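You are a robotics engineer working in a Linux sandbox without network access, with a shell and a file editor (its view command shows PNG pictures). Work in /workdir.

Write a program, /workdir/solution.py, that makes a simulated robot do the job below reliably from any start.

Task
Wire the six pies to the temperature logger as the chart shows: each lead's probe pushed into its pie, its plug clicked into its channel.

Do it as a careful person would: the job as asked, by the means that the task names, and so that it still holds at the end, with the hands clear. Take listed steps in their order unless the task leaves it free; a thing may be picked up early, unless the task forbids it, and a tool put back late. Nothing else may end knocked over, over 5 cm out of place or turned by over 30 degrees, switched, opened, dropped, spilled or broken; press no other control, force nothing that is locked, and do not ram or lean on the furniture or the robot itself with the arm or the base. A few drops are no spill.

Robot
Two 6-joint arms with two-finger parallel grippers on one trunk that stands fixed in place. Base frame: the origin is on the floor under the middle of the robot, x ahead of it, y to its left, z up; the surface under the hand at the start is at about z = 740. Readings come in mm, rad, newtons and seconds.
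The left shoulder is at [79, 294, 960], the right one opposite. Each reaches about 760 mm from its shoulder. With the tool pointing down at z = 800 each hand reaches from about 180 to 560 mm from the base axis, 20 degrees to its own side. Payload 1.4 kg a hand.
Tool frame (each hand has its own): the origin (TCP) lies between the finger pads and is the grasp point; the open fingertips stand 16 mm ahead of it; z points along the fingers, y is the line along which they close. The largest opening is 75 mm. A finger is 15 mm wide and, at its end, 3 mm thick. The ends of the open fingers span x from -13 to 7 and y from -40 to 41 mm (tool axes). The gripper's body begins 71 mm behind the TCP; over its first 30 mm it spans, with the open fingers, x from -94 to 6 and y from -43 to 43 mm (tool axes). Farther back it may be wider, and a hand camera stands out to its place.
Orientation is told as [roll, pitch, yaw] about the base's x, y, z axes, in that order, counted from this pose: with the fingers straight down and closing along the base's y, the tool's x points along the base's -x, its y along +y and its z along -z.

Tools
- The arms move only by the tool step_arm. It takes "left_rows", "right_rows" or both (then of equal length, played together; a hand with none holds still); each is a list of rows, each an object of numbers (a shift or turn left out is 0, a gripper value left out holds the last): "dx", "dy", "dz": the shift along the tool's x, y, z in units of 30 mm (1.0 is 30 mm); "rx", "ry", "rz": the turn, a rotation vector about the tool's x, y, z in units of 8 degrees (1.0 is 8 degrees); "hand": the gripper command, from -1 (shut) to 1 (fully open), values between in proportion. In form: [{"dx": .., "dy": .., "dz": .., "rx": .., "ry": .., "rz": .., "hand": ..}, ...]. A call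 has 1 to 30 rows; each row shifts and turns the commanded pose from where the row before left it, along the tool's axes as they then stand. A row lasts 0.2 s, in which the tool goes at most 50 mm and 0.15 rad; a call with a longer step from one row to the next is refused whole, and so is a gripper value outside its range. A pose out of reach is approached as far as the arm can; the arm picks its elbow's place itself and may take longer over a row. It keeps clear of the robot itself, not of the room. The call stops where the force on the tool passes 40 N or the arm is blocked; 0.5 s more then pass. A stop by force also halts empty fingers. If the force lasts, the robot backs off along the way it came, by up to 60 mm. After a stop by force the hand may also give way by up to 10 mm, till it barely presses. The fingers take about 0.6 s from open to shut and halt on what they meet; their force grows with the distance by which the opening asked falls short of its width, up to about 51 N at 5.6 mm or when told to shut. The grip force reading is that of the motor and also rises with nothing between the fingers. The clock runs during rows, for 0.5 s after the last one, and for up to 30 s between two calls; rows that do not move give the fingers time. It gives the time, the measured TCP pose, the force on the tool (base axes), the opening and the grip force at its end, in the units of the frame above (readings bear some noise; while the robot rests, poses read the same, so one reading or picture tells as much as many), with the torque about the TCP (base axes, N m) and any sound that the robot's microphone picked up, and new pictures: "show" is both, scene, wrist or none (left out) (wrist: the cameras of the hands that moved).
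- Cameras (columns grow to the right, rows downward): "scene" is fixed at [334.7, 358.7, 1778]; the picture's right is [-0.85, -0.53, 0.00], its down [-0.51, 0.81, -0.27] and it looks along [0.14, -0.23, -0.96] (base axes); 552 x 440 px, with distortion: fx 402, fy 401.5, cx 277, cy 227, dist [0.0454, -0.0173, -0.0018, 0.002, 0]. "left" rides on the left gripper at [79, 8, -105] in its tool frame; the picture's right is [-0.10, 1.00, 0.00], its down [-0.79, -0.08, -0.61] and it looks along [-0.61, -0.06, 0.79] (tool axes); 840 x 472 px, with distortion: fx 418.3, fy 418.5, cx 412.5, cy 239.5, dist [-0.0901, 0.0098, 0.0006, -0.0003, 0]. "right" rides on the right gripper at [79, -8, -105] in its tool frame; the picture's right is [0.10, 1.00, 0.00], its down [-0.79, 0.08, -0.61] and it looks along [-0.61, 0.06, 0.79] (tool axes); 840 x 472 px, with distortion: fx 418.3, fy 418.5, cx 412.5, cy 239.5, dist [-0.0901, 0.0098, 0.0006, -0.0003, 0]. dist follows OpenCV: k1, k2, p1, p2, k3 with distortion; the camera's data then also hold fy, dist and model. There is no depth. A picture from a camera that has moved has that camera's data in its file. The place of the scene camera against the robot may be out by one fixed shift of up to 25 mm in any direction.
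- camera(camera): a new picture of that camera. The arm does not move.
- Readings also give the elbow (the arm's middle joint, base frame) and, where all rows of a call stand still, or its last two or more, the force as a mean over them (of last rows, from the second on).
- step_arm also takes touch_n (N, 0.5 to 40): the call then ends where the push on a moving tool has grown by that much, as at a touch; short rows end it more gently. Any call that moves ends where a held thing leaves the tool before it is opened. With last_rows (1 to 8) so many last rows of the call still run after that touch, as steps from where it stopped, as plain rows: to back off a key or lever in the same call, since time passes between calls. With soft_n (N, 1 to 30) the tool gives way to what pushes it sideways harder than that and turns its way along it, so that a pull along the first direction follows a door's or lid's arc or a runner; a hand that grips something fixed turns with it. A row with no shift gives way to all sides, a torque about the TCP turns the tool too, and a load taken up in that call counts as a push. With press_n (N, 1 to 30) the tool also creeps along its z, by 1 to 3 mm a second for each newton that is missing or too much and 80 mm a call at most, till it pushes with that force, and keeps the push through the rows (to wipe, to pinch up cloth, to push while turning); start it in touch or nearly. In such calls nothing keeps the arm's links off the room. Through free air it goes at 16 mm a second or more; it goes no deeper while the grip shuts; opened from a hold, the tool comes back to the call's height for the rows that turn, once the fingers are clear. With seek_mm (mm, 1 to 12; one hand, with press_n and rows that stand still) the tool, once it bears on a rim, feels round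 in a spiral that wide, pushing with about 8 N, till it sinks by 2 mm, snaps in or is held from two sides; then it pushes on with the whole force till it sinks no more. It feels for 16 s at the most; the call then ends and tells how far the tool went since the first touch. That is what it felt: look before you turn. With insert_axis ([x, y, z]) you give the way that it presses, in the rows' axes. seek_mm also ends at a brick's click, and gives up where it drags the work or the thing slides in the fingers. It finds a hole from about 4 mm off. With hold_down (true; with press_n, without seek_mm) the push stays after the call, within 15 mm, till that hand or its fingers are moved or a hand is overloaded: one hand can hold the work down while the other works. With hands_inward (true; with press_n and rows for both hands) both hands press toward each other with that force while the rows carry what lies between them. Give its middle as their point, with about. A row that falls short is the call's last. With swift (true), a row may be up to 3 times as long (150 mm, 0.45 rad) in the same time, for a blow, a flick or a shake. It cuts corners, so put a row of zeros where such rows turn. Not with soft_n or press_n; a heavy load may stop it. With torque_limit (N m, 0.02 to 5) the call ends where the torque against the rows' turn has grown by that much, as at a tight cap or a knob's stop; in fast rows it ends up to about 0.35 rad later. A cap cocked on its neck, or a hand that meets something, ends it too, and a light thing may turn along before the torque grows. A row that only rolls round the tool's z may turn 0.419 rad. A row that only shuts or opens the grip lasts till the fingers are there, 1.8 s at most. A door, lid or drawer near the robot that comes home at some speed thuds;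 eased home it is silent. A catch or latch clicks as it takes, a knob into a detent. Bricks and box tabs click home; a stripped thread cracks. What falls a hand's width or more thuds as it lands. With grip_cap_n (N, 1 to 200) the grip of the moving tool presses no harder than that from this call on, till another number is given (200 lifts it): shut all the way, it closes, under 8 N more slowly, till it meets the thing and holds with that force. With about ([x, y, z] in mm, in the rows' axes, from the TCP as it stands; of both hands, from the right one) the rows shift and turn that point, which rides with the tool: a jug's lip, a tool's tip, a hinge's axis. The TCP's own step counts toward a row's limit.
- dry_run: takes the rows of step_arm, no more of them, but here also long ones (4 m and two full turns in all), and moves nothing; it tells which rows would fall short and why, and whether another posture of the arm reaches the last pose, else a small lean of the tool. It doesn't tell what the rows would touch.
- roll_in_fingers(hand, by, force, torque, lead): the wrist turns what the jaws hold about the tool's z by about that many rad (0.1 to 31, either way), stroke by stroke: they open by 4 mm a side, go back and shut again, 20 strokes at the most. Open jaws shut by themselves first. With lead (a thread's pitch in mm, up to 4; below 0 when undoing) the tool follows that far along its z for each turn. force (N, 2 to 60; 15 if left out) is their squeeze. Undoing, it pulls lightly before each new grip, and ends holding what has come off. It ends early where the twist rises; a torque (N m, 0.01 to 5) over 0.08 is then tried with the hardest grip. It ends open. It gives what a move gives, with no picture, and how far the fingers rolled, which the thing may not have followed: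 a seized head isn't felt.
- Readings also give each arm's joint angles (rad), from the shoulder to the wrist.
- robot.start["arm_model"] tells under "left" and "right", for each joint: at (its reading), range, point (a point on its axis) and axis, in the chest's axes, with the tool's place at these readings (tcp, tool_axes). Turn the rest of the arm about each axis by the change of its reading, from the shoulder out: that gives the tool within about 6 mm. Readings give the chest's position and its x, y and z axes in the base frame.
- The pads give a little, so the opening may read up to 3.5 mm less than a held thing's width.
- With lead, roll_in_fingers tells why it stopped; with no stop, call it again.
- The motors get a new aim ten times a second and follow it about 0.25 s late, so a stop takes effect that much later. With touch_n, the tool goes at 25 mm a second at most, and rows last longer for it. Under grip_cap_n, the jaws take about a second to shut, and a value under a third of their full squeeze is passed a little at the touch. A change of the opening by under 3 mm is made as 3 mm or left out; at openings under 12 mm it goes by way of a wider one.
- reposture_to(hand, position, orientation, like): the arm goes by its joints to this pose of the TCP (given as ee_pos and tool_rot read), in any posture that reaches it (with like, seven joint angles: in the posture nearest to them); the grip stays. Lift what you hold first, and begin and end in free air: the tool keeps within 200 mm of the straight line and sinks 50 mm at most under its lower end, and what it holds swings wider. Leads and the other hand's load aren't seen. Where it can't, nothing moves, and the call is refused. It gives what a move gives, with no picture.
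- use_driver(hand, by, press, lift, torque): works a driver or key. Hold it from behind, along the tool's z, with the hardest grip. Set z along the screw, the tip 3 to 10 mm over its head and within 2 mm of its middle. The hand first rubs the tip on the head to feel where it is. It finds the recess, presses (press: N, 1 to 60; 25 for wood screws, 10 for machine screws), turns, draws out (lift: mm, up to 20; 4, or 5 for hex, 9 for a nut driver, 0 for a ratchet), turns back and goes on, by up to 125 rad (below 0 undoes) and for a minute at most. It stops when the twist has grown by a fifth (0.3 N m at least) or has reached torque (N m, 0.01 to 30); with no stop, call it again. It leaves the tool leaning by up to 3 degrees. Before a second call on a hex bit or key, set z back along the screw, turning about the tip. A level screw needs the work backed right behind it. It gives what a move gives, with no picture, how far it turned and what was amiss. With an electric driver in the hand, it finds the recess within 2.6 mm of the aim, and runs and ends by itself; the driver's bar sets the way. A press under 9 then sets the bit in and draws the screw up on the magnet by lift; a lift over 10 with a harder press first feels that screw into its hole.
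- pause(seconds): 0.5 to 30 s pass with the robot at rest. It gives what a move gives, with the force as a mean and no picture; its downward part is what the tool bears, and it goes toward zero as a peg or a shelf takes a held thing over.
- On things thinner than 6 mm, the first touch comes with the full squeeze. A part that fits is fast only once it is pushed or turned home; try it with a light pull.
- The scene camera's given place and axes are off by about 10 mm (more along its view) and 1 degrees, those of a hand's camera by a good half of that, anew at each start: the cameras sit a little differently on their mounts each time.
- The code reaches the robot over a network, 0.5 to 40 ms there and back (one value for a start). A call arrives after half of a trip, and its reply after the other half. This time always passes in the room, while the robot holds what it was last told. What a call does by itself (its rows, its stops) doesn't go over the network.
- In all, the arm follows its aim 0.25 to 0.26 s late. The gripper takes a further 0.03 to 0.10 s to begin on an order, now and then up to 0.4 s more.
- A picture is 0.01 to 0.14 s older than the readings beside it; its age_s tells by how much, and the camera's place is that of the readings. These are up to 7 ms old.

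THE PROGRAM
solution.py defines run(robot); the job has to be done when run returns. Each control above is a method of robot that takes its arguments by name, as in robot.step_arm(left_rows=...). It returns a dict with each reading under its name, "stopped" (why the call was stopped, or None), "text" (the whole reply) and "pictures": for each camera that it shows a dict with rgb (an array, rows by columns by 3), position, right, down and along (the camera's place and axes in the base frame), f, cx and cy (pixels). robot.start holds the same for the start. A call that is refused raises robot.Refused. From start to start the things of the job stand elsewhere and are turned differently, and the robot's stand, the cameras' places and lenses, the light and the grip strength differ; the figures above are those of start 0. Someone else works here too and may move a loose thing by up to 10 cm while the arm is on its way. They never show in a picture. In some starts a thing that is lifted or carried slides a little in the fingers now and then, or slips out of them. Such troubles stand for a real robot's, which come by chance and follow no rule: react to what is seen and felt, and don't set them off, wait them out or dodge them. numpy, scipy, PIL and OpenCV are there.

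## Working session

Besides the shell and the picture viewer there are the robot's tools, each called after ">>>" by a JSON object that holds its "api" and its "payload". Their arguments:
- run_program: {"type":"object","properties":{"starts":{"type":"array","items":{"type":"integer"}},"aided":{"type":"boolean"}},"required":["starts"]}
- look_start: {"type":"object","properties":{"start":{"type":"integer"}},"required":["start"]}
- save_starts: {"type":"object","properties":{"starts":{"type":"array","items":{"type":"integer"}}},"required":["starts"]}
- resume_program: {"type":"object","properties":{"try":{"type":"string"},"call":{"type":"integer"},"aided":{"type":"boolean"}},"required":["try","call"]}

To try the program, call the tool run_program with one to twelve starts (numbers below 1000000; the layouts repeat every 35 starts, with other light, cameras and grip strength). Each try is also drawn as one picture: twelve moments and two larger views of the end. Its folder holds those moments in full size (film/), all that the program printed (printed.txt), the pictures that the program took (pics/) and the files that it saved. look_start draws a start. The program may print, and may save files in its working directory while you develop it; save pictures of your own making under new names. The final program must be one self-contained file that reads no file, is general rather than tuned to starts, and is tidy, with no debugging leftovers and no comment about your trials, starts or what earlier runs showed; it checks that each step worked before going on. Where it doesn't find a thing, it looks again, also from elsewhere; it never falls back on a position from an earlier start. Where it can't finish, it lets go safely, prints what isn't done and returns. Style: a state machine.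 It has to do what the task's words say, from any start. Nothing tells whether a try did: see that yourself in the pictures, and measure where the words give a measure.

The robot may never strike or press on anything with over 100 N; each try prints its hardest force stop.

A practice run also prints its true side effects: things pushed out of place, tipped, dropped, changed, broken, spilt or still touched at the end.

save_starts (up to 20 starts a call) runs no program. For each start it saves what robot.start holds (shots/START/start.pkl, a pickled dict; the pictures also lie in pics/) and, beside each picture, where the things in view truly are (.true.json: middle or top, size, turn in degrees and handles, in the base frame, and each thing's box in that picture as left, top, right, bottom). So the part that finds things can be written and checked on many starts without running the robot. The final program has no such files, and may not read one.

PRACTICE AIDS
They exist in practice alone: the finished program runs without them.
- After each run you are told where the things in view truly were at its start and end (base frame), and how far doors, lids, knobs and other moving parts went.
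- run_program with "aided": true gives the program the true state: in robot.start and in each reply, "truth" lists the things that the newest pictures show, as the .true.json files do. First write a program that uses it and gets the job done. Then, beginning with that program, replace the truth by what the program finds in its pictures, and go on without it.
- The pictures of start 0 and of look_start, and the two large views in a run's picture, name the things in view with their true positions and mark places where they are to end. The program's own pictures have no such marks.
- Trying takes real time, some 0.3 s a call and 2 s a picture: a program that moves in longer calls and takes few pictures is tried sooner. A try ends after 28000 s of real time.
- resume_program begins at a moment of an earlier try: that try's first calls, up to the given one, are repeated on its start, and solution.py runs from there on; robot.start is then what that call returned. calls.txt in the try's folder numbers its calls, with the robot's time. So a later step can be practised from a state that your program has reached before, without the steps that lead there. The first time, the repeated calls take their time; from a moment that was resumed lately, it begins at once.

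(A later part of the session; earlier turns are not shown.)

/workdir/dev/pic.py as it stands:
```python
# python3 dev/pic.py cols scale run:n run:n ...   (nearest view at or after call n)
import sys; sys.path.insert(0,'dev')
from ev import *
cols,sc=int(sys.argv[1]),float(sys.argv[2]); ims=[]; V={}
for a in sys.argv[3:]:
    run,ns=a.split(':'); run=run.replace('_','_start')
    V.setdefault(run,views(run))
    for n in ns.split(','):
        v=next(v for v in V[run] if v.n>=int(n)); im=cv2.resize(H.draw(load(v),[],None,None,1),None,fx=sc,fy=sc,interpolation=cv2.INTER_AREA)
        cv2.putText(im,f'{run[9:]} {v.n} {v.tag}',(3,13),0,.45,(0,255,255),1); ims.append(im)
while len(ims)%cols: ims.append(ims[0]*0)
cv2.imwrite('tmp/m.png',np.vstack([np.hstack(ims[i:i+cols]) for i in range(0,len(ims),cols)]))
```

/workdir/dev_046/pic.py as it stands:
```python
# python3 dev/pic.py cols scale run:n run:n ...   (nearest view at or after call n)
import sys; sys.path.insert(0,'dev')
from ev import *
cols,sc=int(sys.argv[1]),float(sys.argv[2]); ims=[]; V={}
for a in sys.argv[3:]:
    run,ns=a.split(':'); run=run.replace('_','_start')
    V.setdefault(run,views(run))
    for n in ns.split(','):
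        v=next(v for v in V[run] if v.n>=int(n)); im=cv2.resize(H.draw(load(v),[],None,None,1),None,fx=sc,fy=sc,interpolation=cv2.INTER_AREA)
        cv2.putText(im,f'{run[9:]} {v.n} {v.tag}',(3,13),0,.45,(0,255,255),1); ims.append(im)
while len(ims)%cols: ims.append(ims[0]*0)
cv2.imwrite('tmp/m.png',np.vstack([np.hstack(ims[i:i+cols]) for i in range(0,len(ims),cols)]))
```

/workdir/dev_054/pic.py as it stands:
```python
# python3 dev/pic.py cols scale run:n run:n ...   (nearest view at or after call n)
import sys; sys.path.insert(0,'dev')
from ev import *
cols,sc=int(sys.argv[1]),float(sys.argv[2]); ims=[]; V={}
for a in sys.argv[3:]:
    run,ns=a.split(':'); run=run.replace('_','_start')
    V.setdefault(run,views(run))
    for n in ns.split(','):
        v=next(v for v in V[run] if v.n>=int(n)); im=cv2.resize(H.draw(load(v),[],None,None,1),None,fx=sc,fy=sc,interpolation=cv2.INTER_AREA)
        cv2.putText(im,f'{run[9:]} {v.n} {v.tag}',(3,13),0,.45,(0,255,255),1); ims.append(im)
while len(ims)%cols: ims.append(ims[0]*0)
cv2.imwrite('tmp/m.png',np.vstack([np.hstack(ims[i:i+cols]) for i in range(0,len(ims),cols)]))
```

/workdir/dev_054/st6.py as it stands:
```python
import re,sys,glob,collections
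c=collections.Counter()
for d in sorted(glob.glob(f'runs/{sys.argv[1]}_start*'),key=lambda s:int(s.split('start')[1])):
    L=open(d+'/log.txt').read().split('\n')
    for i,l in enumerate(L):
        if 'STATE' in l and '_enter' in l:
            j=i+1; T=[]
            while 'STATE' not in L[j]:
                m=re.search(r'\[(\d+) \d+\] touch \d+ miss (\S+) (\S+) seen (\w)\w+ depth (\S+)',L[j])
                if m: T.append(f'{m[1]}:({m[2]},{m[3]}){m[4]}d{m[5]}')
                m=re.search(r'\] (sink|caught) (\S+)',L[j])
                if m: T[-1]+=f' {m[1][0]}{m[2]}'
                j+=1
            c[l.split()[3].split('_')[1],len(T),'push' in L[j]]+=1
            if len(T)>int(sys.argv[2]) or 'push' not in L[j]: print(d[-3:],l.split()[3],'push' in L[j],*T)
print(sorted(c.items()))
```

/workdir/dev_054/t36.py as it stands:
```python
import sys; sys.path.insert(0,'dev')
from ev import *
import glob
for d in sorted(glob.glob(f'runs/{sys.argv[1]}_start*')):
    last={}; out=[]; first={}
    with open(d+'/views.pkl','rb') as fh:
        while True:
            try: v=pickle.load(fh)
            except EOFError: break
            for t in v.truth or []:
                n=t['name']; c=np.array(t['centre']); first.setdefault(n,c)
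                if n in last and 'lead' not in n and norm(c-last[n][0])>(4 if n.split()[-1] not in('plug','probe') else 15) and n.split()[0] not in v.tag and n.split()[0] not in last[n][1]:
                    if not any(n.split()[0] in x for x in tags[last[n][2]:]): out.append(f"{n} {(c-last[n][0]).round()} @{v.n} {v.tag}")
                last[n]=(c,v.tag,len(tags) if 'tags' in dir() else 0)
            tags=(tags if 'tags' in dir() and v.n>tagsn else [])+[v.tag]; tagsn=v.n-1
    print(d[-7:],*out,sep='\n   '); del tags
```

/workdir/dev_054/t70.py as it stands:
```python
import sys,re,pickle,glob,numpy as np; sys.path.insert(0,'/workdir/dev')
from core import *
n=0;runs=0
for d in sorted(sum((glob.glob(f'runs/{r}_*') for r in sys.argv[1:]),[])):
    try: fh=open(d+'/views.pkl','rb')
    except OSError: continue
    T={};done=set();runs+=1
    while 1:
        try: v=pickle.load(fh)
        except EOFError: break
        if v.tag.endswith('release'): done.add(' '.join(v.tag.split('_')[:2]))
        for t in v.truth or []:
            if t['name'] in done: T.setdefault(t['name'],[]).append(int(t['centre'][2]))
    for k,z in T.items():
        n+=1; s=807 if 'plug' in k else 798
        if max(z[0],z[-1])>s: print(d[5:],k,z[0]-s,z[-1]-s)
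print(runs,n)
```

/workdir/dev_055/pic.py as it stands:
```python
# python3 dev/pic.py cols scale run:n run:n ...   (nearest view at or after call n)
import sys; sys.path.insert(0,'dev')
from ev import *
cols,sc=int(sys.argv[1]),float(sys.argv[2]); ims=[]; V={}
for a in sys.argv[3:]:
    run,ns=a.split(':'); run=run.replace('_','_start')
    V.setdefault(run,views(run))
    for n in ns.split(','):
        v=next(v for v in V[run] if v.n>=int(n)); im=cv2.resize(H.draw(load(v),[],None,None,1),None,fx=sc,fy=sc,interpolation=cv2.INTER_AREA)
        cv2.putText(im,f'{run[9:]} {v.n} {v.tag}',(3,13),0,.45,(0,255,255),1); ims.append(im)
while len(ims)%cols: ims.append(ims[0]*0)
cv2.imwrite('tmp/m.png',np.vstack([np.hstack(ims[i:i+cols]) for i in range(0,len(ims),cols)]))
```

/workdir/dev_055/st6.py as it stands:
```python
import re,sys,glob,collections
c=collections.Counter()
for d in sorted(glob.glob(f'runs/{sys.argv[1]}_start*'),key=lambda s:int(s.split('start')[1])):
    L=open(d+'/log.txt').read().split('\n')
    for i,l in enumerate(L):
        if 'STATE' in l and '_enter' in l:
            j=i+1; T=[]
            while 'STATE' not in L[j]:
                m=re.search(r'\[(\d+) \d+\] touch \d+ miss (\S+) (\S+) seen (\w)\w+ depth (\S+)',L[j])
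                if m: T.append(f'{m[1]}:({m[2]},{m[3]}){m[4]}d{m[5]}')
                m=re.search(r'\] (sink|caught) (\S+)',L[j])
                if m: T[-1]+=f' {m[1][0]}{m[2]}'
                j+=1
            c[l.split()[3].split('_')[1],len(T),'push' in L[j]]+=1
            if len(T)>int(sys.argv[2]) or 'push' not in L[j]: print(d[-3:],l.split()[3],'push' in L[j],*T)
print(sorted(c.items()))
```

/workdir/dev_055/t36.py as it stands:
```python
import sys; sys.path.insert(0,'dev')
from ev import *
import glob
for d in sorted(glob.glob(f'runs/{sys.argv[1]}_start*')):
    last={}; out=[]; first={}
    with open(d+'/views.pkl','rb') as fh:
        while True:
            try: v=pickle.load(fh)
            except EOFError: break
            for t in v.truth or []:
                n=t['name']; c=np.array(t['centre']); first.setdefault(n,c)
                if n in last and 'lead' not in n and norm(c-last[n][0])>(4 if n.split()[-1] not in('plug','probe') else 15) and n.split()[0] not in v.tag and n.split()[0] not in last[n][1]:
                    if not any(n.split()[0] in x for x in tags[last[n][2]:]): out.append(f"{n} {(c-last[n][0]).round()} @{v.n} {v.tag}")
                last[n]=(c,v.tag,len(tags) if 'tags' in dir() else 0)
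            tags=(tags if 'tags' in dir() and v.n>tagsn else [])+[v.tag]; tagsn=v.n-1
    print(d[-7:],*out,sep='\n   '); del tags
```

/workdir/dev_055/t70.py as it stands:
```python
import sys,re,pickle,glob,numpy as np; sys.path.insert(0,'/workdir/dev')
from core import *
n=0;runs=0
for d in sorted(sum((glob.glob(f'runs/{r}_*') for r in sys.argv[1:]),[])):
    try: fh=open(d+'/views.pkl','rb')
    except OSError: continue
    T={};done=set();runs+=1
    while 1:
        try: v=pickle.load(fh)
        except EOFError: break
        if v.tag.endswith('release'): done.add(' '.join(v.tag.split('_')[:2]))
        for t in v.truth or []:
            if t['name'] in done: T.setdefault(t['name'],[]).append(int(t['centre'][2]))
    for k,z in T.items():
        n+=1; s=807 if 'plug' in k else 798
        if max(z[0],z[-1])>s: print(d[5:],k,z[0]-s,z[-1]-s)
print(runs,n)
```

View /workdir/tmp/m.png

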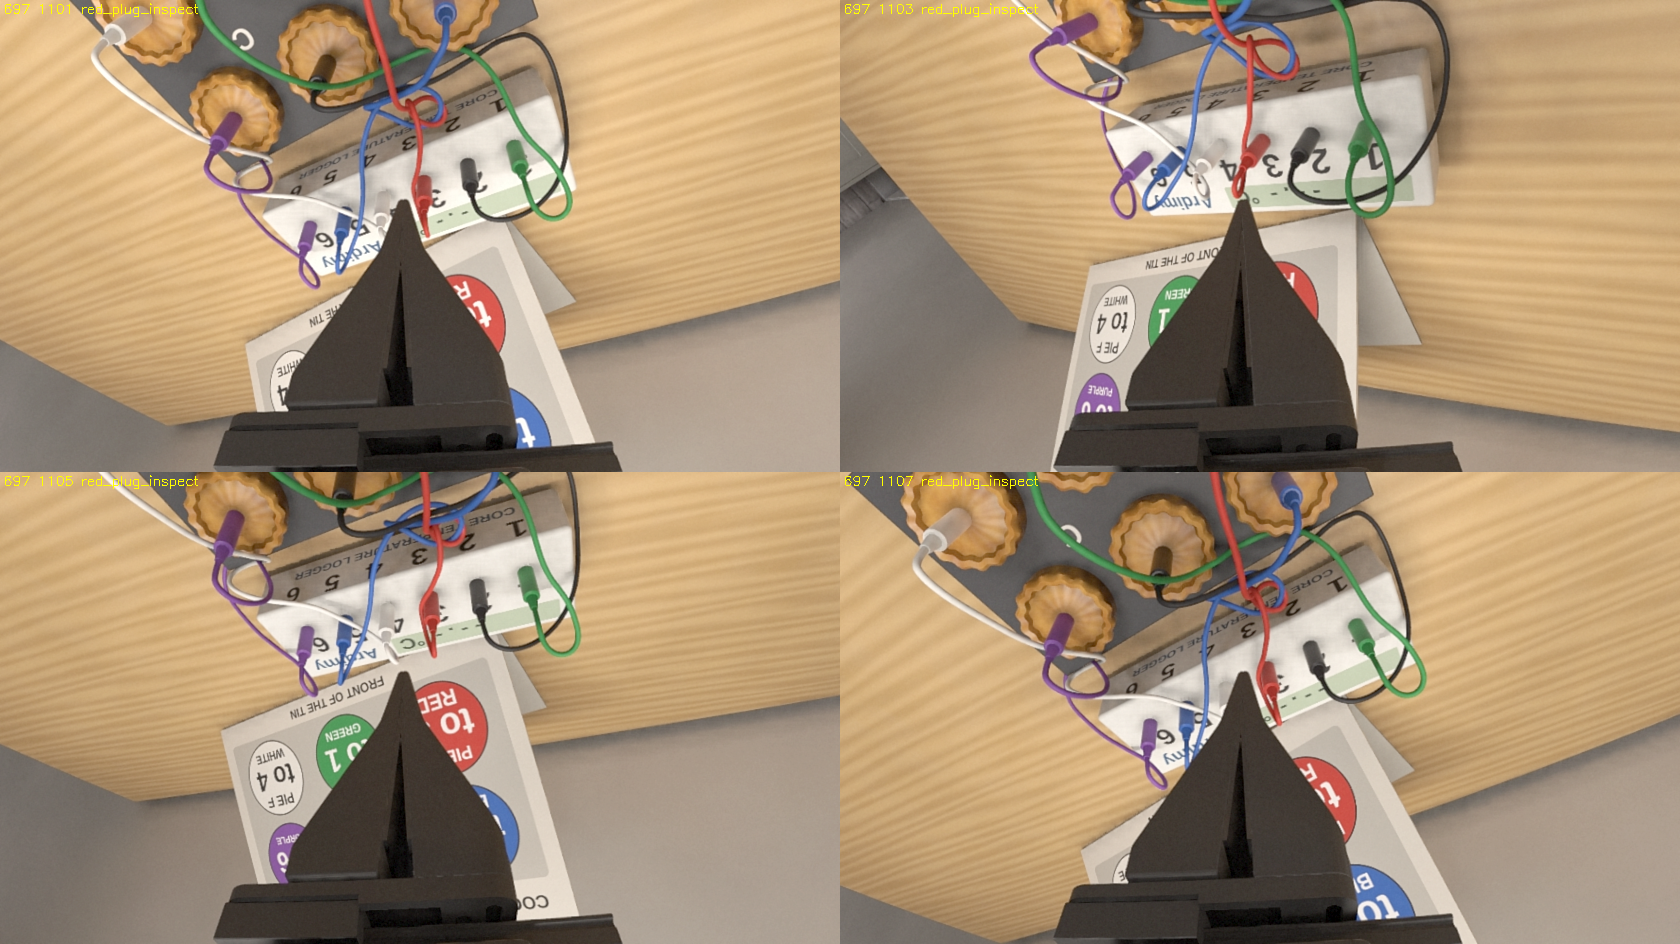

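```bash
cd /workdir; sed -n 60,120p runs/062_start665/log.txt | cut -c1-200; sed -n 200,240p runs/062_start665/log.txt | cut -c1-200; python3 dev/t36.py 062; python3 dev/t70.py 062; python3 dev/st6.py 062 4
```

```text
[112 111] brushed [-1.5 -1.4 -0.5] [ 0.4  2.  -0.4] room 0.28
[116 114] in hand [-0.5  0.2  8.7] swing 39.1 skew -0.4 farther 5.1 q0.81 gain-0.01 seen0.78 w10.5 needle 1.00
[116 114] as before [ 1.8 -0.2 -2.3]
[116 114] marks 1 [3, 1, 0] [3, 1, 0] [ 0.6  0.5 -0.7  0.1] merit 11.9
[116 114] touch 1 miss -0.3 3.0 seen True depth -0.0 by reading [-0.4  3.1 -0. ] [0.8 2.3 5.6]
[120 118] in hand [-0.5  0.2  8.7] swing 39.0 skew -0.4 farther 4.7 q0.81 gain-0.00 seen0.78 w10.5 needle 1.00
[120 118] as before [ 1.7 -0.2 -2.2]
[120 118] marks 1 [3, 1, 0] [3, 1, 0] [-0.1  0.9 -0.4  0.1] merit 11.9
[120 118] touch 2 miss 0.7 -2.1 seen True depth -0.1 by reading [ 0.6 -2.8 -0.1] [1.8 0.3 3.6]
[122 120] stir 9.4 [  2.5  -3.2 -10.1] [5.5 4.3 1.3]
[124 122] sink 17.9 [ 0.2 -0.6  3.5]
[126 123] caught 4.3 [-2.8  3.2  0.3] [-3.1 -6.5  2.5]
[128 124] caught 6.3 [ 2.  -1.   0.5] [-1.6  2.5  2.9]
[130 125] STATE black_probe_push cpu9
[132 126] press 8 depth 22.0 [-1.2  0.5 -4.1] [-0.9 -1.3  5.5] 3 None False
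[134 127] press 12 depth 33.1 [  0.   -1.1 -15.1] [1.8 1.2 8.6] 3 None True
[136 128] press 16 depth 34.8 [ -1.5  -0.8 -16.8] [-0.5 -1.1 18.2] 3 None True
[138 130] press 4 depth 32.0 [ -0.2   1.  -14.1] [-1.6 -0.2  6.8] 3 None True
[139 131] STATE black_probe_release cpu9
[148 139] STATE choose cpu9 [468.0, 78.0, 798.0] 0
[148 139] STATE black_plug_seek cpu9
[150 141] ends black | plug [ 399.6 -113.1  745.9] 41 q0.75 s0.98 l0.33 f1.00 True
[152 143] ends black | plug [ 399.  -111.6  745.9] 48 q0.89 s1.28 l0.74 f1.00 True
[152 143] STATE black_plug_approach cpu10 [389.0, -121.0, 749.0] 74
[152 143] grasp plan [0. 0.] gap 10 room 0.56 cost 0
[152 143] grasp plan [0. 0.] gap 10 room 0.56 cost 0
[155 145] refit [ 1.7 -1.4  0. ] 48.6 q0.86 seen1.00
[155 145] STATE black_plug_pick cpu10
[155 145] landing [18.5 18.5] [11. 11.]
[157 146] level q0.67 pitched 7 q0.69
[157 146] refit [-1.   1.2  0. ] 48.6 q0.67 seen1.00
[158 147] nudge right asked 9.2 left [-0.1  0.4  0.8] F [-1.4 -1.1  0.7]
[159 148] nudge right asked 5.2 left [-0.5 -0.   0.3] F [ 0.4 -0.7  0.3]
[160 149] nudge right asked 5.7 left [-2.  -0.5 -3.2] F [0.8 0.8 4.9]
[161 149] refit [1.  0.9 0.1] 48.3 q0.71 seen1.00
[161 149] at table [0.5 1.  0.1] table 740.1 lifted 0.0
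[162 150] gripped 10.5
[163 151] STATE black_plug_lift cpu10
[165 152] in hand [ 2.3  0.6 10.2] swing 87.5 skew 1.0 farther -3.8 q0.79 gain0.15 seen0.75 w10.3 needle 0.00
[165 152] STATE black_plug_swing cpu10
[165 152] swings [-2.0, -2.0, -2.0, -2.0, -2.0, -2.0, -2.0, -2.0, -2.0, 1.0, 1.0, 0.6, 0.2] 48 52.95 59
[165 152] meeting [-10. 190.  35.  20.] room 0.55
[168 159] watch [7.7 1.  4.1] swing 75.3 q0.67 seen1.00 w10.3
[169 160] nudge left asked 15.1 left [-0.9  1.4 -0.8] F [0.2 0.5 0.4]
[171 163] nudge left asked 23.3 left [ 1.7  5.9 -5.4] F [-0.2  1.3  0.6]
[172 163] watch [6.  0.7 3.4] swing 56.6 q0.70 seen1.00 w11.3
[172 163] aim 58 lead 8.0 lever 7.6 slid [-1.8 -0.4 -0.7] [-0.2  1.3  0.6] 4.6
[174 165] nudge left asked 13.5 left [-1.  -0.2  1.2] F [-0.2  0.4 -1.2]
[175 165] watch [7.3 0.6 3.5] swing 57.7 q0.68 seen1.00 w10.5
[177 170] in hand [3.7 0.2 6.2] swing 59.1 skew 1.4 farther -2.3 q0.84 gain0.02 seen0.78 w10.5 needle nan
[177 170] STATE black_plug_hover cpu11
[177 170] stance [40.2  0. ] merit -0.06
[180 173] marks 1 [0, 1] [0, 1] [-0.2  0.2  0.1 -0. ] merit 8.0
[180 173] STATE black_plug_enter cpu11
[181 174] nudge right asked 9.9 left [ 0.3 -0.8  1.5] F [ 1.6  1.3 -1.2]
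[182 174] in hand [3.6 0.2 6.2] swing 59.7 skew 1.4 farther 0.1 q0.86 gain0.00 seen0.78 w10.5 needle nan
[182 174] as before [ 0.1 -0.  -0.4]
[182 174] marks 1 [1, 0, 2] [1, 0, 2] [-1.3  1.7  0.9 -0. ] merit 11.8
[186 177] in hand [3.5 0.2 6.2] swing 60.1 skew 1.3 farther 0.1 q0.82 gain0.01 seen0.78 w10.5 needle nan
[186 177] as before [ 0.2 -0.1 -0.6]
[186 177] marks 1 [0, 1, 2, 3, 1, 1] [0, 1, 2, 3] [ 0.2 -1.4 -2.5  0.1] merit 15.4
[323 320] MOVED tin [-38.8 -17.1   9.1] [0, 2, 5]
[323 320] suspects tin []
[325 322] match logger [0. 0. 0.] -0.03 votes 0 doubt 0.00
[325 322] match logger [-67.5 -45.3   3. ] 0.63 votes 6 doubt 0.22
[325 322] match logger [-71.5  -9.5   3. ] 0.53 votes 5 doubt 0.22
[325 322] match logger [-75.7  25.5   6. ] 0.53 votes 4 doubt 0.22
[325 322] MOVED logger [-69.  -46.3   4. ] [0, 1, 2, 3, 4, 5]
[325 322] suspects logger []
[326 324] empty set()
[326 324] STATE choose cpu15 [401.0, -142.0, 752.0] 64
[326 324] STATE black_plug_seek cpu15
[328 325] ends black | plug [ 416.7 -135.9  745.9] 8 q0.79 s1.16 l0.64 f1.00 True
[330 327] ends black | plug [ 414.9 -136.   745.9] 8 q0.89 s1.32 l0.79 f1.00 True
[330 327] STATE black_plug_approach cpu15 [401.0, -142.0, 752.0] 64
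[330 327] grasp plan [0. 0.] gap 9 room 0.55 cost 0
[330 327] grasp plan [0. 0.] gap 9 room 0.55 cost 0
[333 329] refit [0.5 2.6 0. ] 8.4 q0.90 seen1.00
[333 329] STATE black_plug_pick cpu16
[333 329] landing [18.5 18.5] [11. 11.]
[335 330] level q0.72 pitched 12 q0.84
[335 330] refit [-1.6 -1.9  2.8] 8.4 q0.84 seen1.00
[336 331] nudge right asked 3.6 left [1.3 2.1 1.8] F [-0.1 -0.7 -0.7]
[337 332] nudge right asked 9.5 left [-0.5  0.1 -3. ] F [ 0.6 -0.6  0.2]
[338 333] nudge right asked 9.0 left [ 0.5  1.5 -3.2] F [ 0.1 -0.1  4.6]
[339 333] level q0.75 pitched 8 q0.74
[339 333] refit [ 2.   0.7 -0.7] 7.4 q0.74 seen1.00
[339 333] at table [-2.9  1.6 -3.3] table 740.2 lifted 3.3
[340 334] nudge right asked 4.7 left [2.6 0.  1.1] F [-3.3 -1.3  0.2]
[341 335] nudge right asked 2.9 left [-2.   0.7 -2.1] F [-1.2 -1.2 -0.9]
[342 336] gripped 10.5
[343 337] STATE black_plug_lift cpu16
[345 338] in hand [ 2.3  0.7 12.3] swing 80.7 skew 3.3 farther -2.0 q0.90 gain0.29 seen0.83 w10.5 needle 0.00
[345 338] STATE black_plug_swing cpu16
[345 338] swings [-2.0, -2.0, 1.0, 1.0, 1.0, 1.0, 1.0, 1.0, 1.0, 1.0, 1.0, 0.7, 0.2] 27 36 59
[345 338] meeting [-10. 190.  35.  20.] room 0.46
[348 344] watch [6.9 2.3 6. ] swing 70.5 q0.66 seen1.00 w10.5
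[349 346] nudge left asked 15.0 left [-2.6  0.7  0.1] F [-1.1 -0.4  0.5]
[351 348] nudge left asked 27.0 left [ 0.8  7.1 -5.3] F [-0.5 -1.4  0.8]
[352 348] watch [5.3 1.7 3.6] swing 39.7 q0.79 seen1.00 w11.1
[352 348] aim 42 lead 8.0 lever 6.7 slid [-1.6 -0.7 -2.5] [-0.5 -1.4  0.8] 5.8
[354 350] nudge left asked 13.9 left [0.5 0.7 4.4] F [0.3 0.3 0.9]
tart665
   temperature logger [-3.  3.  0.] @283 black_plug_recover
   green probe [15. -6.  0.] @323 black_plug_retreat
   green plug [29. -4.  0.] @323 black_plug_retreat
tart668
tart669
   green plug [ 1. -4. 17.] @399 white_plug_unhook
   green probe [-37.  28.   0.] @432 white_plug_unhook
   green plug [-71.  29.   0.] @432 white_plug_unhook
   green plug [  0.   2. -17.] @464 white_plug_release
   black plug [-17.  -5.   0.] @642 green_plug_swing
   red probe [23. -3.  1.] @799 blue_probe_lift
   red probe [  73. -135.   18.] @802 blue_probe_swing
   red plug [  31. -102.   14.] @802 blue_probe_swing
   red probe [ 20. -78. -15.] @816 blue_probe_hover
   red plug [  43. -127.    0.] @816 blue_probe_hover
   red probe [-5. 22. -6.] @827 blue_probe_enter
   red plug [11. 20. -4.] @827 blue_probe_enter
tart671
   blue plug [ 16. -49.   0.] @566 green_plug_swing
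   blue plug [ 77. -84.   1.] @592 green_plug_hover
   blue plug [-23.  19.   6.] @653 green_probe_lift
   blue plug [-20. -32.  -2.] @656 green_probe_swing
   blue plug [-49. -33.   3.] @674 green_probe_hover
tart673
tart675
tart684
   green plug [ 1. -3. 18.] @420 white_plug_unhook
   green probe [-43.  47.   0.] @447 white_plug_unhook
   green plug [-76.  51.   2.] @447 white_plug_unhook
   green plug [ -1.   1. -20.] @479 white_plug_release
tart685
tart690
tart693
   red plug [-18.  -9.  -4.] @733 blue_probe_swing
   red plug [ 12. -27.   0.] @751 blue_probe_hover
   black probe [  2. -36.   0.] @868 blue_plug_retreat
   purple probe [  3. -36.   0.] @868 blue_plug_retreat
   pie tin [  2. -37.   0.] @868 blue_plug_retreat
   green probe [  2. -38.   0.] @870 blue_plug_retreat
   white probe [  3. -38.   0.] @870 blue_plug_retreat
   red probe [ 11. -28.   0.] @928 blue_plug_swing
   red plug [  9. -19.   0.] @928 blue_plug_swing
   red probe [  20. -143.    0.] @944 blue_plug_hover
   red plug [  21. -138.    0.] @944 blue_plug_hover
tart696
   green plug [ 1. -2. 15.] @430 white_plug_unhook
   green probe [-46.  32.   0.] @457 white_plug_unhook
   green plug [-79.  42.  -1.] @457 white_plug_unhook
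tart697
   red plug [ -4. -15.   1.] @777 blue_probe_swing
   red probe [ 35. -43.   0.] @795 blue_probe_hover
   red plug [ 46. -54.  -3.] @795 blue_probe_hover
   red probe [  25. -104.   -1.] @878 blue_plug_hover
   red plug [  8. -49.   0.] @878 blue_plug_hover
062_start668 red plug 3 3
062_start671 blue probe 3 3
062_start696 black plug 1 0
062_start696 white plug 1 1
12 132
665 black_plug_enter True 186:(-0.1,-7.1)Td3.6 191:(-0.2,4.3)Td-0.2 195:(0.9,-3.4)Td-0.1 199:(0.1,2.3)Td0.8 205:(-4.4,-1.6)Td0.3 209:(5.9,-1.7)Td0.5 215:(8.0,0.9)Td0.5 221:(-2.0,0.3)Td-0.5 s6.5 c3.4 c8.1
671 black_probe_enter True 114:(-8.2,-2.9)Td-0.3 119:(0.2,2.6)Td1.3 123:(0.7,-2.0)Td-0.8 129:(2.0,-0.0)Td-0.5 135:(12.8,0.4)Td10.7 s17.8 c3.5 c6.7
684 white_probe_enter True 267:(0.4,0.4)Td1.1 271:(-5.9,1.6)Td-0.8 275:(0.4,-2.1)Td0.3 281:(8.1,2.2)Td0.1 287:(-1.8,-2.6)Td-0.3 291:(1.2,0.0)Td2.3 s6.1 c1.6 c4.6
696 black_probe_enter True 111:(-8.6,-3.7)Td-0.4 116:(1.2,2.7)Td0.9 120:(0.5,-1.5)Td-0.3 126:(1.4,0.0)Td-0.3 132:(2.8,1.3)Td3.7 s12.1 c3.3 c5.2
696 white_probe_enter True 286:(-7.5,-0.2)Td-1.1 291:(-0.6,1.5)Td0.8 297:(1.2,-2.1)Td0.4 303:(1.7,1.2)Td0.7 309:(-0.0,0.5)Td2.0 s8.0 c2.4 c4.5
696 purple_probe_enter True 609:(-7.6,-2.2)Td0.0 614:(0.4,2.1)Td0.3 620:(1.2,-2.1)Td0.3 626:(1.3,2.7)Td0.5 630:(1.1,0.2)Td2.5 s11.1 c1.4 c4.6
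[(('plug', 2, True), 64), (('plug', 3, True), 6), (('plug', 4, True), 2), (('plug', 8, True), 1), (('probe', 2, True), 57), (('probe', 3, True), 9), (('probe', 4, True), 1), (('probe', 5, True), 4), (('probe', 6, True), 1)]
```

```bash
cd /workdir; ls runs/062_start665/dbg | sed -n 1,80p | tr '\n' ' '; python3 dev/pic.py 2 1 062_665:181,185,220,282; sed -n 225,320p runs/062_start665/trace.txt | cut -c1-210 | awk 'NR%2==0' | head -60
```

```text
0068_ends.png 0070_ends.png 0073_ends.png 0075_ends.png 0078_refit.png 0080_refit.png 0084_refit.png 0088_hand.png 0091_watch.png 0095_watch.png 0097_watch.png 0100_watch.png 0102_hand.png 0107_aim.png 0107_hand.png 0111_hand.png 0111_touch.png 0116_hand.png 0116_touch.png 0120_hand.png 0120_touch.png 0148_left.png 0150_ends.png 0152_ends.png 0155_refit.png 0157_refit.png 0161_refit.png 0165_hand.png 0168_watch.png 0172_watch.png 0175_watch.png 0177_hand.png 0182_aim.png 0182_hand.png 0186_hand.png 0186_touch.png 0191_hand.png 0191_touch.png 0195_hand.png 0195_touch.png 0199_hand.png 0199_touch.png 0205_hand.png 0205_touch.png 0209_hand.png 0209_touch.png 0215_hand.png 0215_touch.png 0221_hand.png 0221_touch.png 0283_trouble.png 0323_over.png 0325_over.png 0328_ends.png 0330_ends.png 0333_refit.png 0335_refit.png 0339_refit.png 0345_hand.png 0348_watch.png 0352_watch.png 0355_watch.png 0357_hand.png 0362_aim.png 0362_hand.png 0366_hand.png 0366_touch.png 0371_hand.png 0371_touch.png 0403_left.png 0405_ends.png 0407_ends.png 0410_refit.png 0412_refit.png 0416_refit.png 0420_hand.png 0423_watch.png 0427_watch.png 0429_watch.png 0432_watch.png 226 219.6 dry_run {'right_rows': 2} every row is in reach
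228 221.0 dry_run {'right_rows': 2} every row is in reach
230 222.2 dry_run {'right_rows': 2} every row is in reach
232 223.1 dry_run {'right_rows': 3} every row is in reach
234 224.5 dry_run {'right_rows': 3} every row is in reach
236 225.9 dry_run {'right_rows': 3} every row is in reach
238 227.1 dry_run {'right_rows': 17} every row is in reach
240 231.0 dry_run {'right_rows': 17} every row is in reach
242 235.0 dry_run {'right_rows': 17} every row is in reach
244 239.0 dry_run {'right_rows': 17} every row is in reach
246 243.0 dry_run {'right_rows': 3} every row is in reach
248 244.1 dry_run {'right_rows': 3} every row is in reach
250 246.9 step_arm {'right_rows': 3} [579.3, 128.6, 814.4] F[4.7, 2.7, 1.6] w10.0 g50.4 right joints allow a turn about the tool's z of: [1.92, -2.094]
252 248.9 step_arm {'right_rows': 1, 'grip_cap_n': 200} [579.4, 128.5, 814.1] F[0.4, 0.7, 0.3] w10.0 g51.1 right joints allow a turn about the tool's z of: [1.92, -2.094]
254 250.6 step_arm {'right_rows': 6} [577.4, 126.0, 808.8] F[-2.5, -1.9, 13.7] w10.0 g50.9 right joints allow a turn about the tool's z of: [1.92, -2.094]
256 252.0 step_arm {'right_rows': 4} [577.2, 125.1, 806.5] F[-4.6, -3.4, 18.8] w10.0 g51.1 right joints allow a turn about the tool's z of: [2.094, -2.094]
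258 253.4 step_arm {'right_rows': 4} [574.4, 124.4, 802.6] F[-2.1, -2.5, 24.5] w10.0 g51.1 right joints allow a turn about the tool's z of: [2.094, -2.094]
260 257.4 step_arm {'right_rows': 17} [572.7, 125.6, 801.2] F[6.4, 5.6, 24.4] w9.7 g50.9 right joints allow a turn about the tool's z of: [2.094, -2.094]
262 258.9 step_arm {'right_rows': 17} [576.6, 130.1, 812.1] F[-1.3, -0.3, -0.1] w9.7 g51.4 right joints allow a turn about the tool's z of: [1.92, -2.094] stops so far: 1, the hardest at 40 N stopped in row 5 (
264 260.3 step_arm {'right_rows': 4} [575.3, 130.5, 809.8] F[-3.5, -3.7, 6.9] w9.7 g50.8 right joints allow a turn about the tool's z of: [1.92, -2.094] stops so far: 1, the hardest at 40 N
266 262.2 reposture_to {'hand': 'right', 'position': [575.1758548975122, 134.69561613742064, 808.9407608999198], 'orientation': [-0.019500120828340073, -1.0047637465848351, 0.6328687521152534], 'like': [0.716, 
268 264.2 step_arm {'right_rows': 1, 'grip_cap_n': 200} [576.1, 131.0, 811.6] F[-0.5, -1.2, 2.0] w9.7 g51.8 right joints allow a turn about the tool's z of: [1.92, -2.094] stops so far: 1, the hardest at 40 N
270 265.7 step_arm {'right_rows': 5} [574.5, 129.4, 807.2] F[-4.3, -4.9, 13.9] w9.7 g51.2 right joints allow a turn about the tool's z of: [1.92, -2.094] stops so far: 1, the hardest at 40 N
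272 267.1 step_arm {'right_rows': 4} [573.5, 128.4, 804.8] F[-5.3, -5.7, 21.3] w9.7 g51.2 right joints allow a turn about the tool's z of: [1.92, -2.094] stops so far: 1, the hardest at 40 N
274 268.5 step_arm {'right_rows': 4} [572.4, 125.6, 800.8] F[-7.6, -6.0, 24.2] w9.7 g51.3 right joints allow a turn about the tool's z of: [1.92, -2.094] stops so far: 1, the hardest at 40 N
276 271.0 step_arm {'right_rows': 17} [578.8, 128.7, 810.5] F[-0.8, 0.5, 1.5] w9.7 g50.8 right joints allow a turn about the tool's z of: [1.92, -2.094] stops so far: 2, the hardest at 40 N stopped in row 10 (r
278 272.2 step_arm {'right_rows': 3} [575.7, 130.3, 808.3] F[-1.3, -3.1, 4.6] w9.7 g51.3 right joints allow a turn about the tool's z of: [1.92, -2.094] stops so far: 2, the hardest at 40 N
280 273.9 reposture_to {'hand': 'right', 'position': [575.4747623938446, 134.43396101217206, 807.4476117176205], 'orientation': [-0.04248118705986892, -0.9867938618155148, 0.6248609584128476], 'like': [0.721, 1
282 275.9 step_arm {'right_rows': 1, 'grip_cap_n': 200} [576.6, 130.9, 810.4] F[-1.2, -0.5, 1.5] w9.7 g51.2 right joints allow a turn about the tool's z of: [1.92, -2.094] stops so far: 2, the hardest at 40 N
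284 276.9 step_arm {'right_rows': 2} [576.9, 130.9, 810.4] F[-2.9, -3.6, 0.0] w9.7 g50.9 right joints allow a turn about the tool's z of: [1.92, -2.094] stops so far: 2, the hardest at 40 N
286 278.6 step_arm {'right_rows': 2} [559.9, 122.5, 813.1] F[9.7, 8.8, -7.5] w9.7 g51.4 right joints allow a turn about the tool's z of: [1.92, -2.094] stops so far: 2, the hardest at 40 N
288 279.6 step_arm {'right_rows': 2} [559.3, 123.4, 811.0] F[-2.4, -2.8, -1.1] w9.7 g50.8 right joints allow a turn about the tool's z of: [1.92, -2.094] stops so far: 2, the hardest at 40 N
290 282.3 step_arm {'right_rows': 2} [567.6, 93.6, 812.4] F[-3.8, 4.1, -6.4] w9.7 g51.2 right joints allow a turn about the tool's z of: [2.094, -2.094] stops so far: 2, the hardest at 40 N
292 283.5 step_arm {'right_rows': 3} [564.2, 96.5, 810.7] F[-4.9, -4.4, 1.8] w9.7 g51.0 right joints allow a turn about the tool's z of: [1.92, -2.094] stops so far: 2, the hardest at 40 N
294 286.4 step_arm {'right_rows': 2} [547.6, 137.1, 813.1] F[0.5, -9.5, -6.1] w10.0 g51.3 right joints allow a turn about the tool's z of: [1.92, -2.269] stops so far: 2, the hardest at 40 N
296 287.6 step_arm {'right_rows': 3} [550.4, 134.5, 811.5] F[-1.7, -1.8, -0.6] w10.0 g51.8 right joints allow a turn about the tool's z of: [1.92, -2.269] stops so far: 2, the hardest at 40 N
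298 290.3 step_arm {'right_rows': 2} [581.9, 151.1, 813.9] F[1.5, 4.5, -5.7] w9.7 g51.2 right joints allow a turn about the tool's z of: [1.92, -2.094] stops so far: 2, the hardest at 40 N
300 291.4 step_arm {'right_rows': 2} [581.0, 152.0, 811.3] F[-5.7, -5.4, 1.0] w9.7 g51.3 right joints allow a turn about the tool's z of: [1.92, -2.094] stops so far: 2, the hardest at 40 N
302 294.5 step_arm {'right_rows': 2} [504.1, 84.2, 843.4] F[-0.5, -0.4, -1.8] w10.0 g50.4 right joints allow a turn about the tool's z of: [1.92, -2.094] stops so far: 2, the hardest at 40 N
304 296.2 step_arm {'right_rows': 1} [501.0, 81.3, 902.3] F[-0.8, -0.5, -1.7] w9.7 g50.7 right joints allow a turn about the tool's z of: [1.92, -2.094] stops so far: 2, the hardest at 40 N
306 300.8 step_arm {'right_rows': 1, 'grip_cap_n': 3} [402.1, -143.8, 783.1] F[-2.0, -0.7, 0.6] w10.5 g6.0 right joints allow a turn about the tool's z of: [1.745, -2.269] stops so far: 2, the hardest at 40 N
308 303.3 step_arm {'right_rows': 3} [403.9, -143.3, 773.5] F[-1.9, -1.2, 6.4] w10.3 g6.8 right joints allow a turn about the tool's z of: [1.745, -2.269] stops so far: 2, the hardest at 40 N
310 305.6 step_arm {'right_rows': 3} [404.8, -144.0, 774.1] F[0.1, -0.5, 4.4] w10.3 g6.0 right joints allow a turn about the tool's z of: [1.745, -2.269] stops so far: 2, the hardest at 40 N
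312 307.9 step_arm {'right_rows': 3} [404.3, -143.8, 773.9] F[-2.8, -1.6, 5.1] w10.3 g5.6 right joints allow a turn about the tool's z of: [1.745, -2.269] stops so far: 2, the hardest at 40 N
314 310.1 step_arm {'right_rows': 2} [404.8, -144.5, 775.2] F[-0.9, -1.0, -0.1] w22.4 g0.1 right joints allow a turn about the tool's z of: [1.745, -2.269] stops so far: 2, the hardest at 40 N
316 312.9 step_arm {'right_rows': 2} [375.5, -182.7, 909.5] F[-1.2, 0.1, -0.3] w22.4 g0.0 right joints allow a turn about the tool's z of: [1.92, -2.269] stops so far: 2, the hardest at 40 N
318 314.9 step_arm {'right_rows': 2} [367.4, -187.2, 944.3] F[7.1, 1.9, 1.4] w22.4 g0.1 right joints allow a turn about the tool's z of: [1.92, -2.269] stops so far: 2, the hardest at 40 N
320 316.9 step_arm {'right_rows': 2} [352.5, -192.0, 1015.6] F[1.2, 0.3, -0.9] w22.4 g0.1 right joints allow a turn about the tool's z of: [1.92, -2.443] stops so far: 2, the hardest at 40 N
```

View /workdir/tmp/m.png

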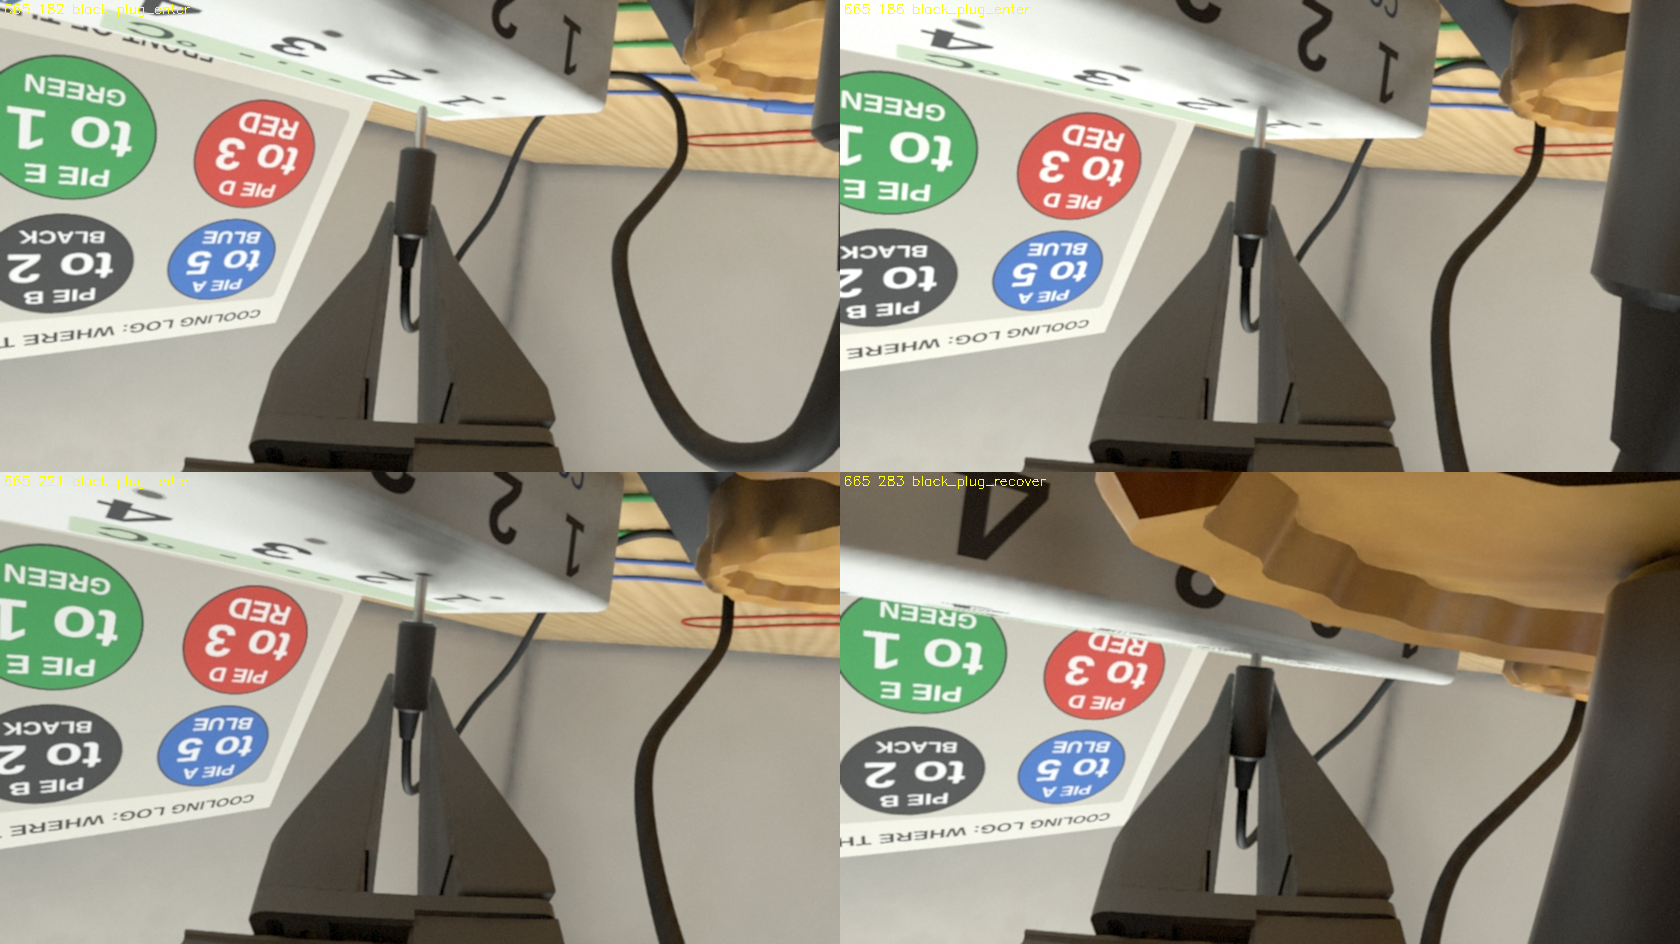

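```bash
cd /workdir; sed -n 240,275p runs/062_start665/log.txt | cut -c1-160; sed -n 1055,1107p runs/062_start665/log.txt | cut -c1-160
```

```text
[354 350] nudge left asked 13.9 left [0.5 0.7 4.4] F [0.3 0.3 0.9]
[355 350] watch [7.7 1.2 4. ] swing 39.8 q0.64 seen1.00 w10.5
[357 355] in hand [3.5 0.3 8.9] swing 40.7 skew 1.8 farther 1.5 q0.75 gain0.08 seen0.78 w10.3 needle 0.99
[357 355] STATE black_plug_hover cpu17
[357 355] stance [41.3  0. ] merit 1.00
[360 357] marks 1 [0, 1] [0, 1] [-1.9  0.8 -0.2  0.1] merit 7.8
[360 357] STATE black_plug_enter cpu17
[361 359] nudge right asked 14.6 left [-0.9  0.8 -0.1] F [-3.8 -3.   1.1]
[362 359] in hand [3.7 0.3 9. ] swing 43.1 skew 0.5 farther 0.9 q0.88 gain0.02 seen0.78 w10.5 needle nan
[362 359] as before [ 1.4 -0.9 -1. ]
[362 359] marks 1 [0, 1, 2] [0, 1, 2] [ 0.8 -0.2  0.1  0. ] merit 12.0
[366 362] in hand [3.7 0.3 9. ] swing 43.3 skew 0.5 farther 0.3 q0.86 gain0.02 seen0.78 w10.5 needle nan
[366 362] as before [ 1.6 -0.9 -1.1]
[366 362] marks 1 [0, 1, 2] [0, 1, 2] [ 0.9 -1.3 -0.6 -0. ] merit 11.8
[366 362] touch 0 miss -4.0 -0.4 seen True depth 1.5 by reading [-5.4  1.1  1.5] [-1.9 -0.4  3.2]
[367 366] brushed [-1.4  1.6 -4.7] [ 3.2  2.  -0.5] room 0.36
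[371 370] in hand [4.1 0.3 9.2] swing 38.3 skew 0.7 farther -0.4 q0.83 gain-0.01 seen0.78 w10.5 needle nan
[371 370] as before [-0.6 -0.8  1.3]
[371 370] marks 1 [0, 2, 3] [0, 2, 3] [-1.4 -0.9  0.4  0.2] merit 11.8
[371 370] touch 1 miss 5.4 -0.7 seen True depth 3.2 by reading [ 0.1 -1.   3.2] [-1.  -0.6  1.2]
[373 373] stir 3.9 [-0.2  1.8 -0.9] [4.7 3.6 2.8]
[375 374] sink 9.8 [-0.7 -0.3  7.3]
[377 375] caught 3.1 [-1.   3.2  1.7] [-2.3 -4.2 -0.6]
[379 376] caught 6.1 [ 3.3 -1.2  1.3] [-6.3 -0.4  0.2]
[381 377] STATE black_plug_push cpu17
[383 379] press 12 depth 12.1 [-0.4 -1.4 -1.4] [-0.7 -0.3 10.4] 3 None False
[385 380] press 16 depth 14.4 [-1.2 -2.5 -3.6] [-1.9 -1.5 16.2] 3 None False
[387 381] press 20 depth 22.1 [ -3.1  -5.  -11.3] [-1.5 -0.8 20.4] 3 None True
[389 382] press 24 depth 29.0 [ -4.   -7.4 -18.1] [-3.8 -3.1 24.2] 3 None True
[391 384] press 10.0 depth 18.6 [ 0.2 -2.  -7.2] [-1.9 -0.9 14.3] 3 None True
[393 385] press 4 depth 17.1 [ 0.5 -1.3 -5.8] [-1.8 -0.4  3.8] 3 None True
[394 386] STATE black_plug_release cpu17
[403 394] STATE choose cpu17 [497.0, 80.0, 807.0] 1
[403 394] STATE white_probe_seek cpu17
[405 396] underneath -154 0.8589713
[405 396] underneath -116 1.0
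[1291 1224] match logger [  3.3 -37.4   0. ] 0.37 votes -1 doubt 0.22
[1291 1224] suspects logger [1]
[1293 1226] suspects logger [1, 1]
[1295 1227] suspects logger [1, 1]
[1297 1229] suspects logger [1, 1, 1]
[1298 1231] empty {7}
[1298 1231] STATE choose cpu59 [500.0, 43.0, 807.0] 1
[1299 1232] STATE black_plug_seek cpu59
[1301 1233] ends black
[1303 1235] ends black
[1305 1237] ends black | plug [ 264.  -333.4  745.9] -175 q0.43 s0.70 l0.44 f0.78 False
[1307 1239] ends black
[1309 1241] ends black
[1311 1242] ends black
[1313 1247] ends black | plug [ 263.8 -326.9  748.8] 176 q0.38 s0.66 l0.46 f0.69 False
[1315 1252] ends black
[1317 1257] ends black
[1319 1262] ends black | plug [460.4 -49.1 751.2] 4 q0.55 s0.61 l0.13 f0.81 True
[1321 1268] ends black | plug [469.3 -43.2 747.9] -169 q0.57 s0.89 l0.33 f1.00 True
[1323 1273] ends black
[1325 1279] underneath 13 1.0
[1325 1279] ends black | plug [493.6   6.6 756.5] -92 q0.58 s0.77 l0.24 f0.92 True | plug [486.9  95.7 755. ] -100 q0.54 s0.57 l0.20 f0.95 True
[1327 1285] underneath -53 1.0
[1327 1285] underneath 35 1.0
[1327 1285] ends black | plug [441.3 -35.5 755.5] 168 q0.40 s0.75 l0.25 f0.78 False | plug [469.1 -26.4 748.7] -24 q0.48 s0.66 l0.38 f0.54 True | plug [471.2 -4
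[1329 1290] ends black | plug [483.7  98.8 757.7] -101 q0.57 s0.64 l0.21 f0.82 True
[1331 1295] underneath -292 1.0
[1331 1295] underneath -204 1.0
[1331 1295] ends black | plug [ 271.4 -431.2  752.7] 98 q0.36 s0.55 l0.40 f0.65 False | plug [ 270.  -233.2  746.7] 88 q0.39 s0.55 l0.30 f1.00 False
[1333 1302] underneath -415 1.0
[1333 1302] underneath -433 1.0
[1333 1302] ends black | plug [ 271.1 -439.1  755.5] 171 q0.36 s0.65 l0.50 f0.65 False | plug [ 271.4 -459.1  752.1] 172 q0.34 s0.58 l0.45 f0.65 False
[1335 1309] ends black
[1337 1316] ends black
[1339 1317] ends black
[1339 1317] STATE black_plug_approach cpu115 [498.0, 79.0, 807.0] 0
[1339 1317] grasp plan [-10.  28.] gap 261 room -0.61 cost 1174
[1339 1317] grasp plan [-10.  28.] gap 261 room -0.61 cost 1174
[1339 1317] TROUBLE the black plug lies where the hand cannot take it
[1339 1317] STATE black_plug_recover cpu115 [498.0, 79.0, 807.0] 0
[1341 1323] STATE black_plug_retreat cpu115
[1349 1331] match tin [0. 0. 0.] 0.72 votes 0 doubt 0.00
[1349 1331] match tin [-1.5 -0.1  0. ] 0.72 votes 0 doubt 0.07
[1349 1331] match tin [-80.8  -5.7   0. ] 0.63 votes 0 doubt 0.22
[1349 1331] match tin [-8.7 80.5  0. ] 0.61 votes 0 doubt 0.22
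[1349 1331] suspects tin []
[1351 1332] match logger [0. 0. 0.] 0.40 votes 1 doubt 0.00
[1351 1332] match logger [ 0.1 -1.5  0. ] 0.40 votes 1 doubt 0.07
[1351 1332] match logger [-3.  34.4  0. ] 0.39 votes -1 doubt 0.22
[1351 1332] match logger [  3.3 -37.4   0. ] 0.37 votes -1 doubt 0.22
[1351 1332] suspects logger []
[1352 1334] empty set()
[1352 1334] STATE choose cpu116 [498.0, 79.0, 807.0] 0
```

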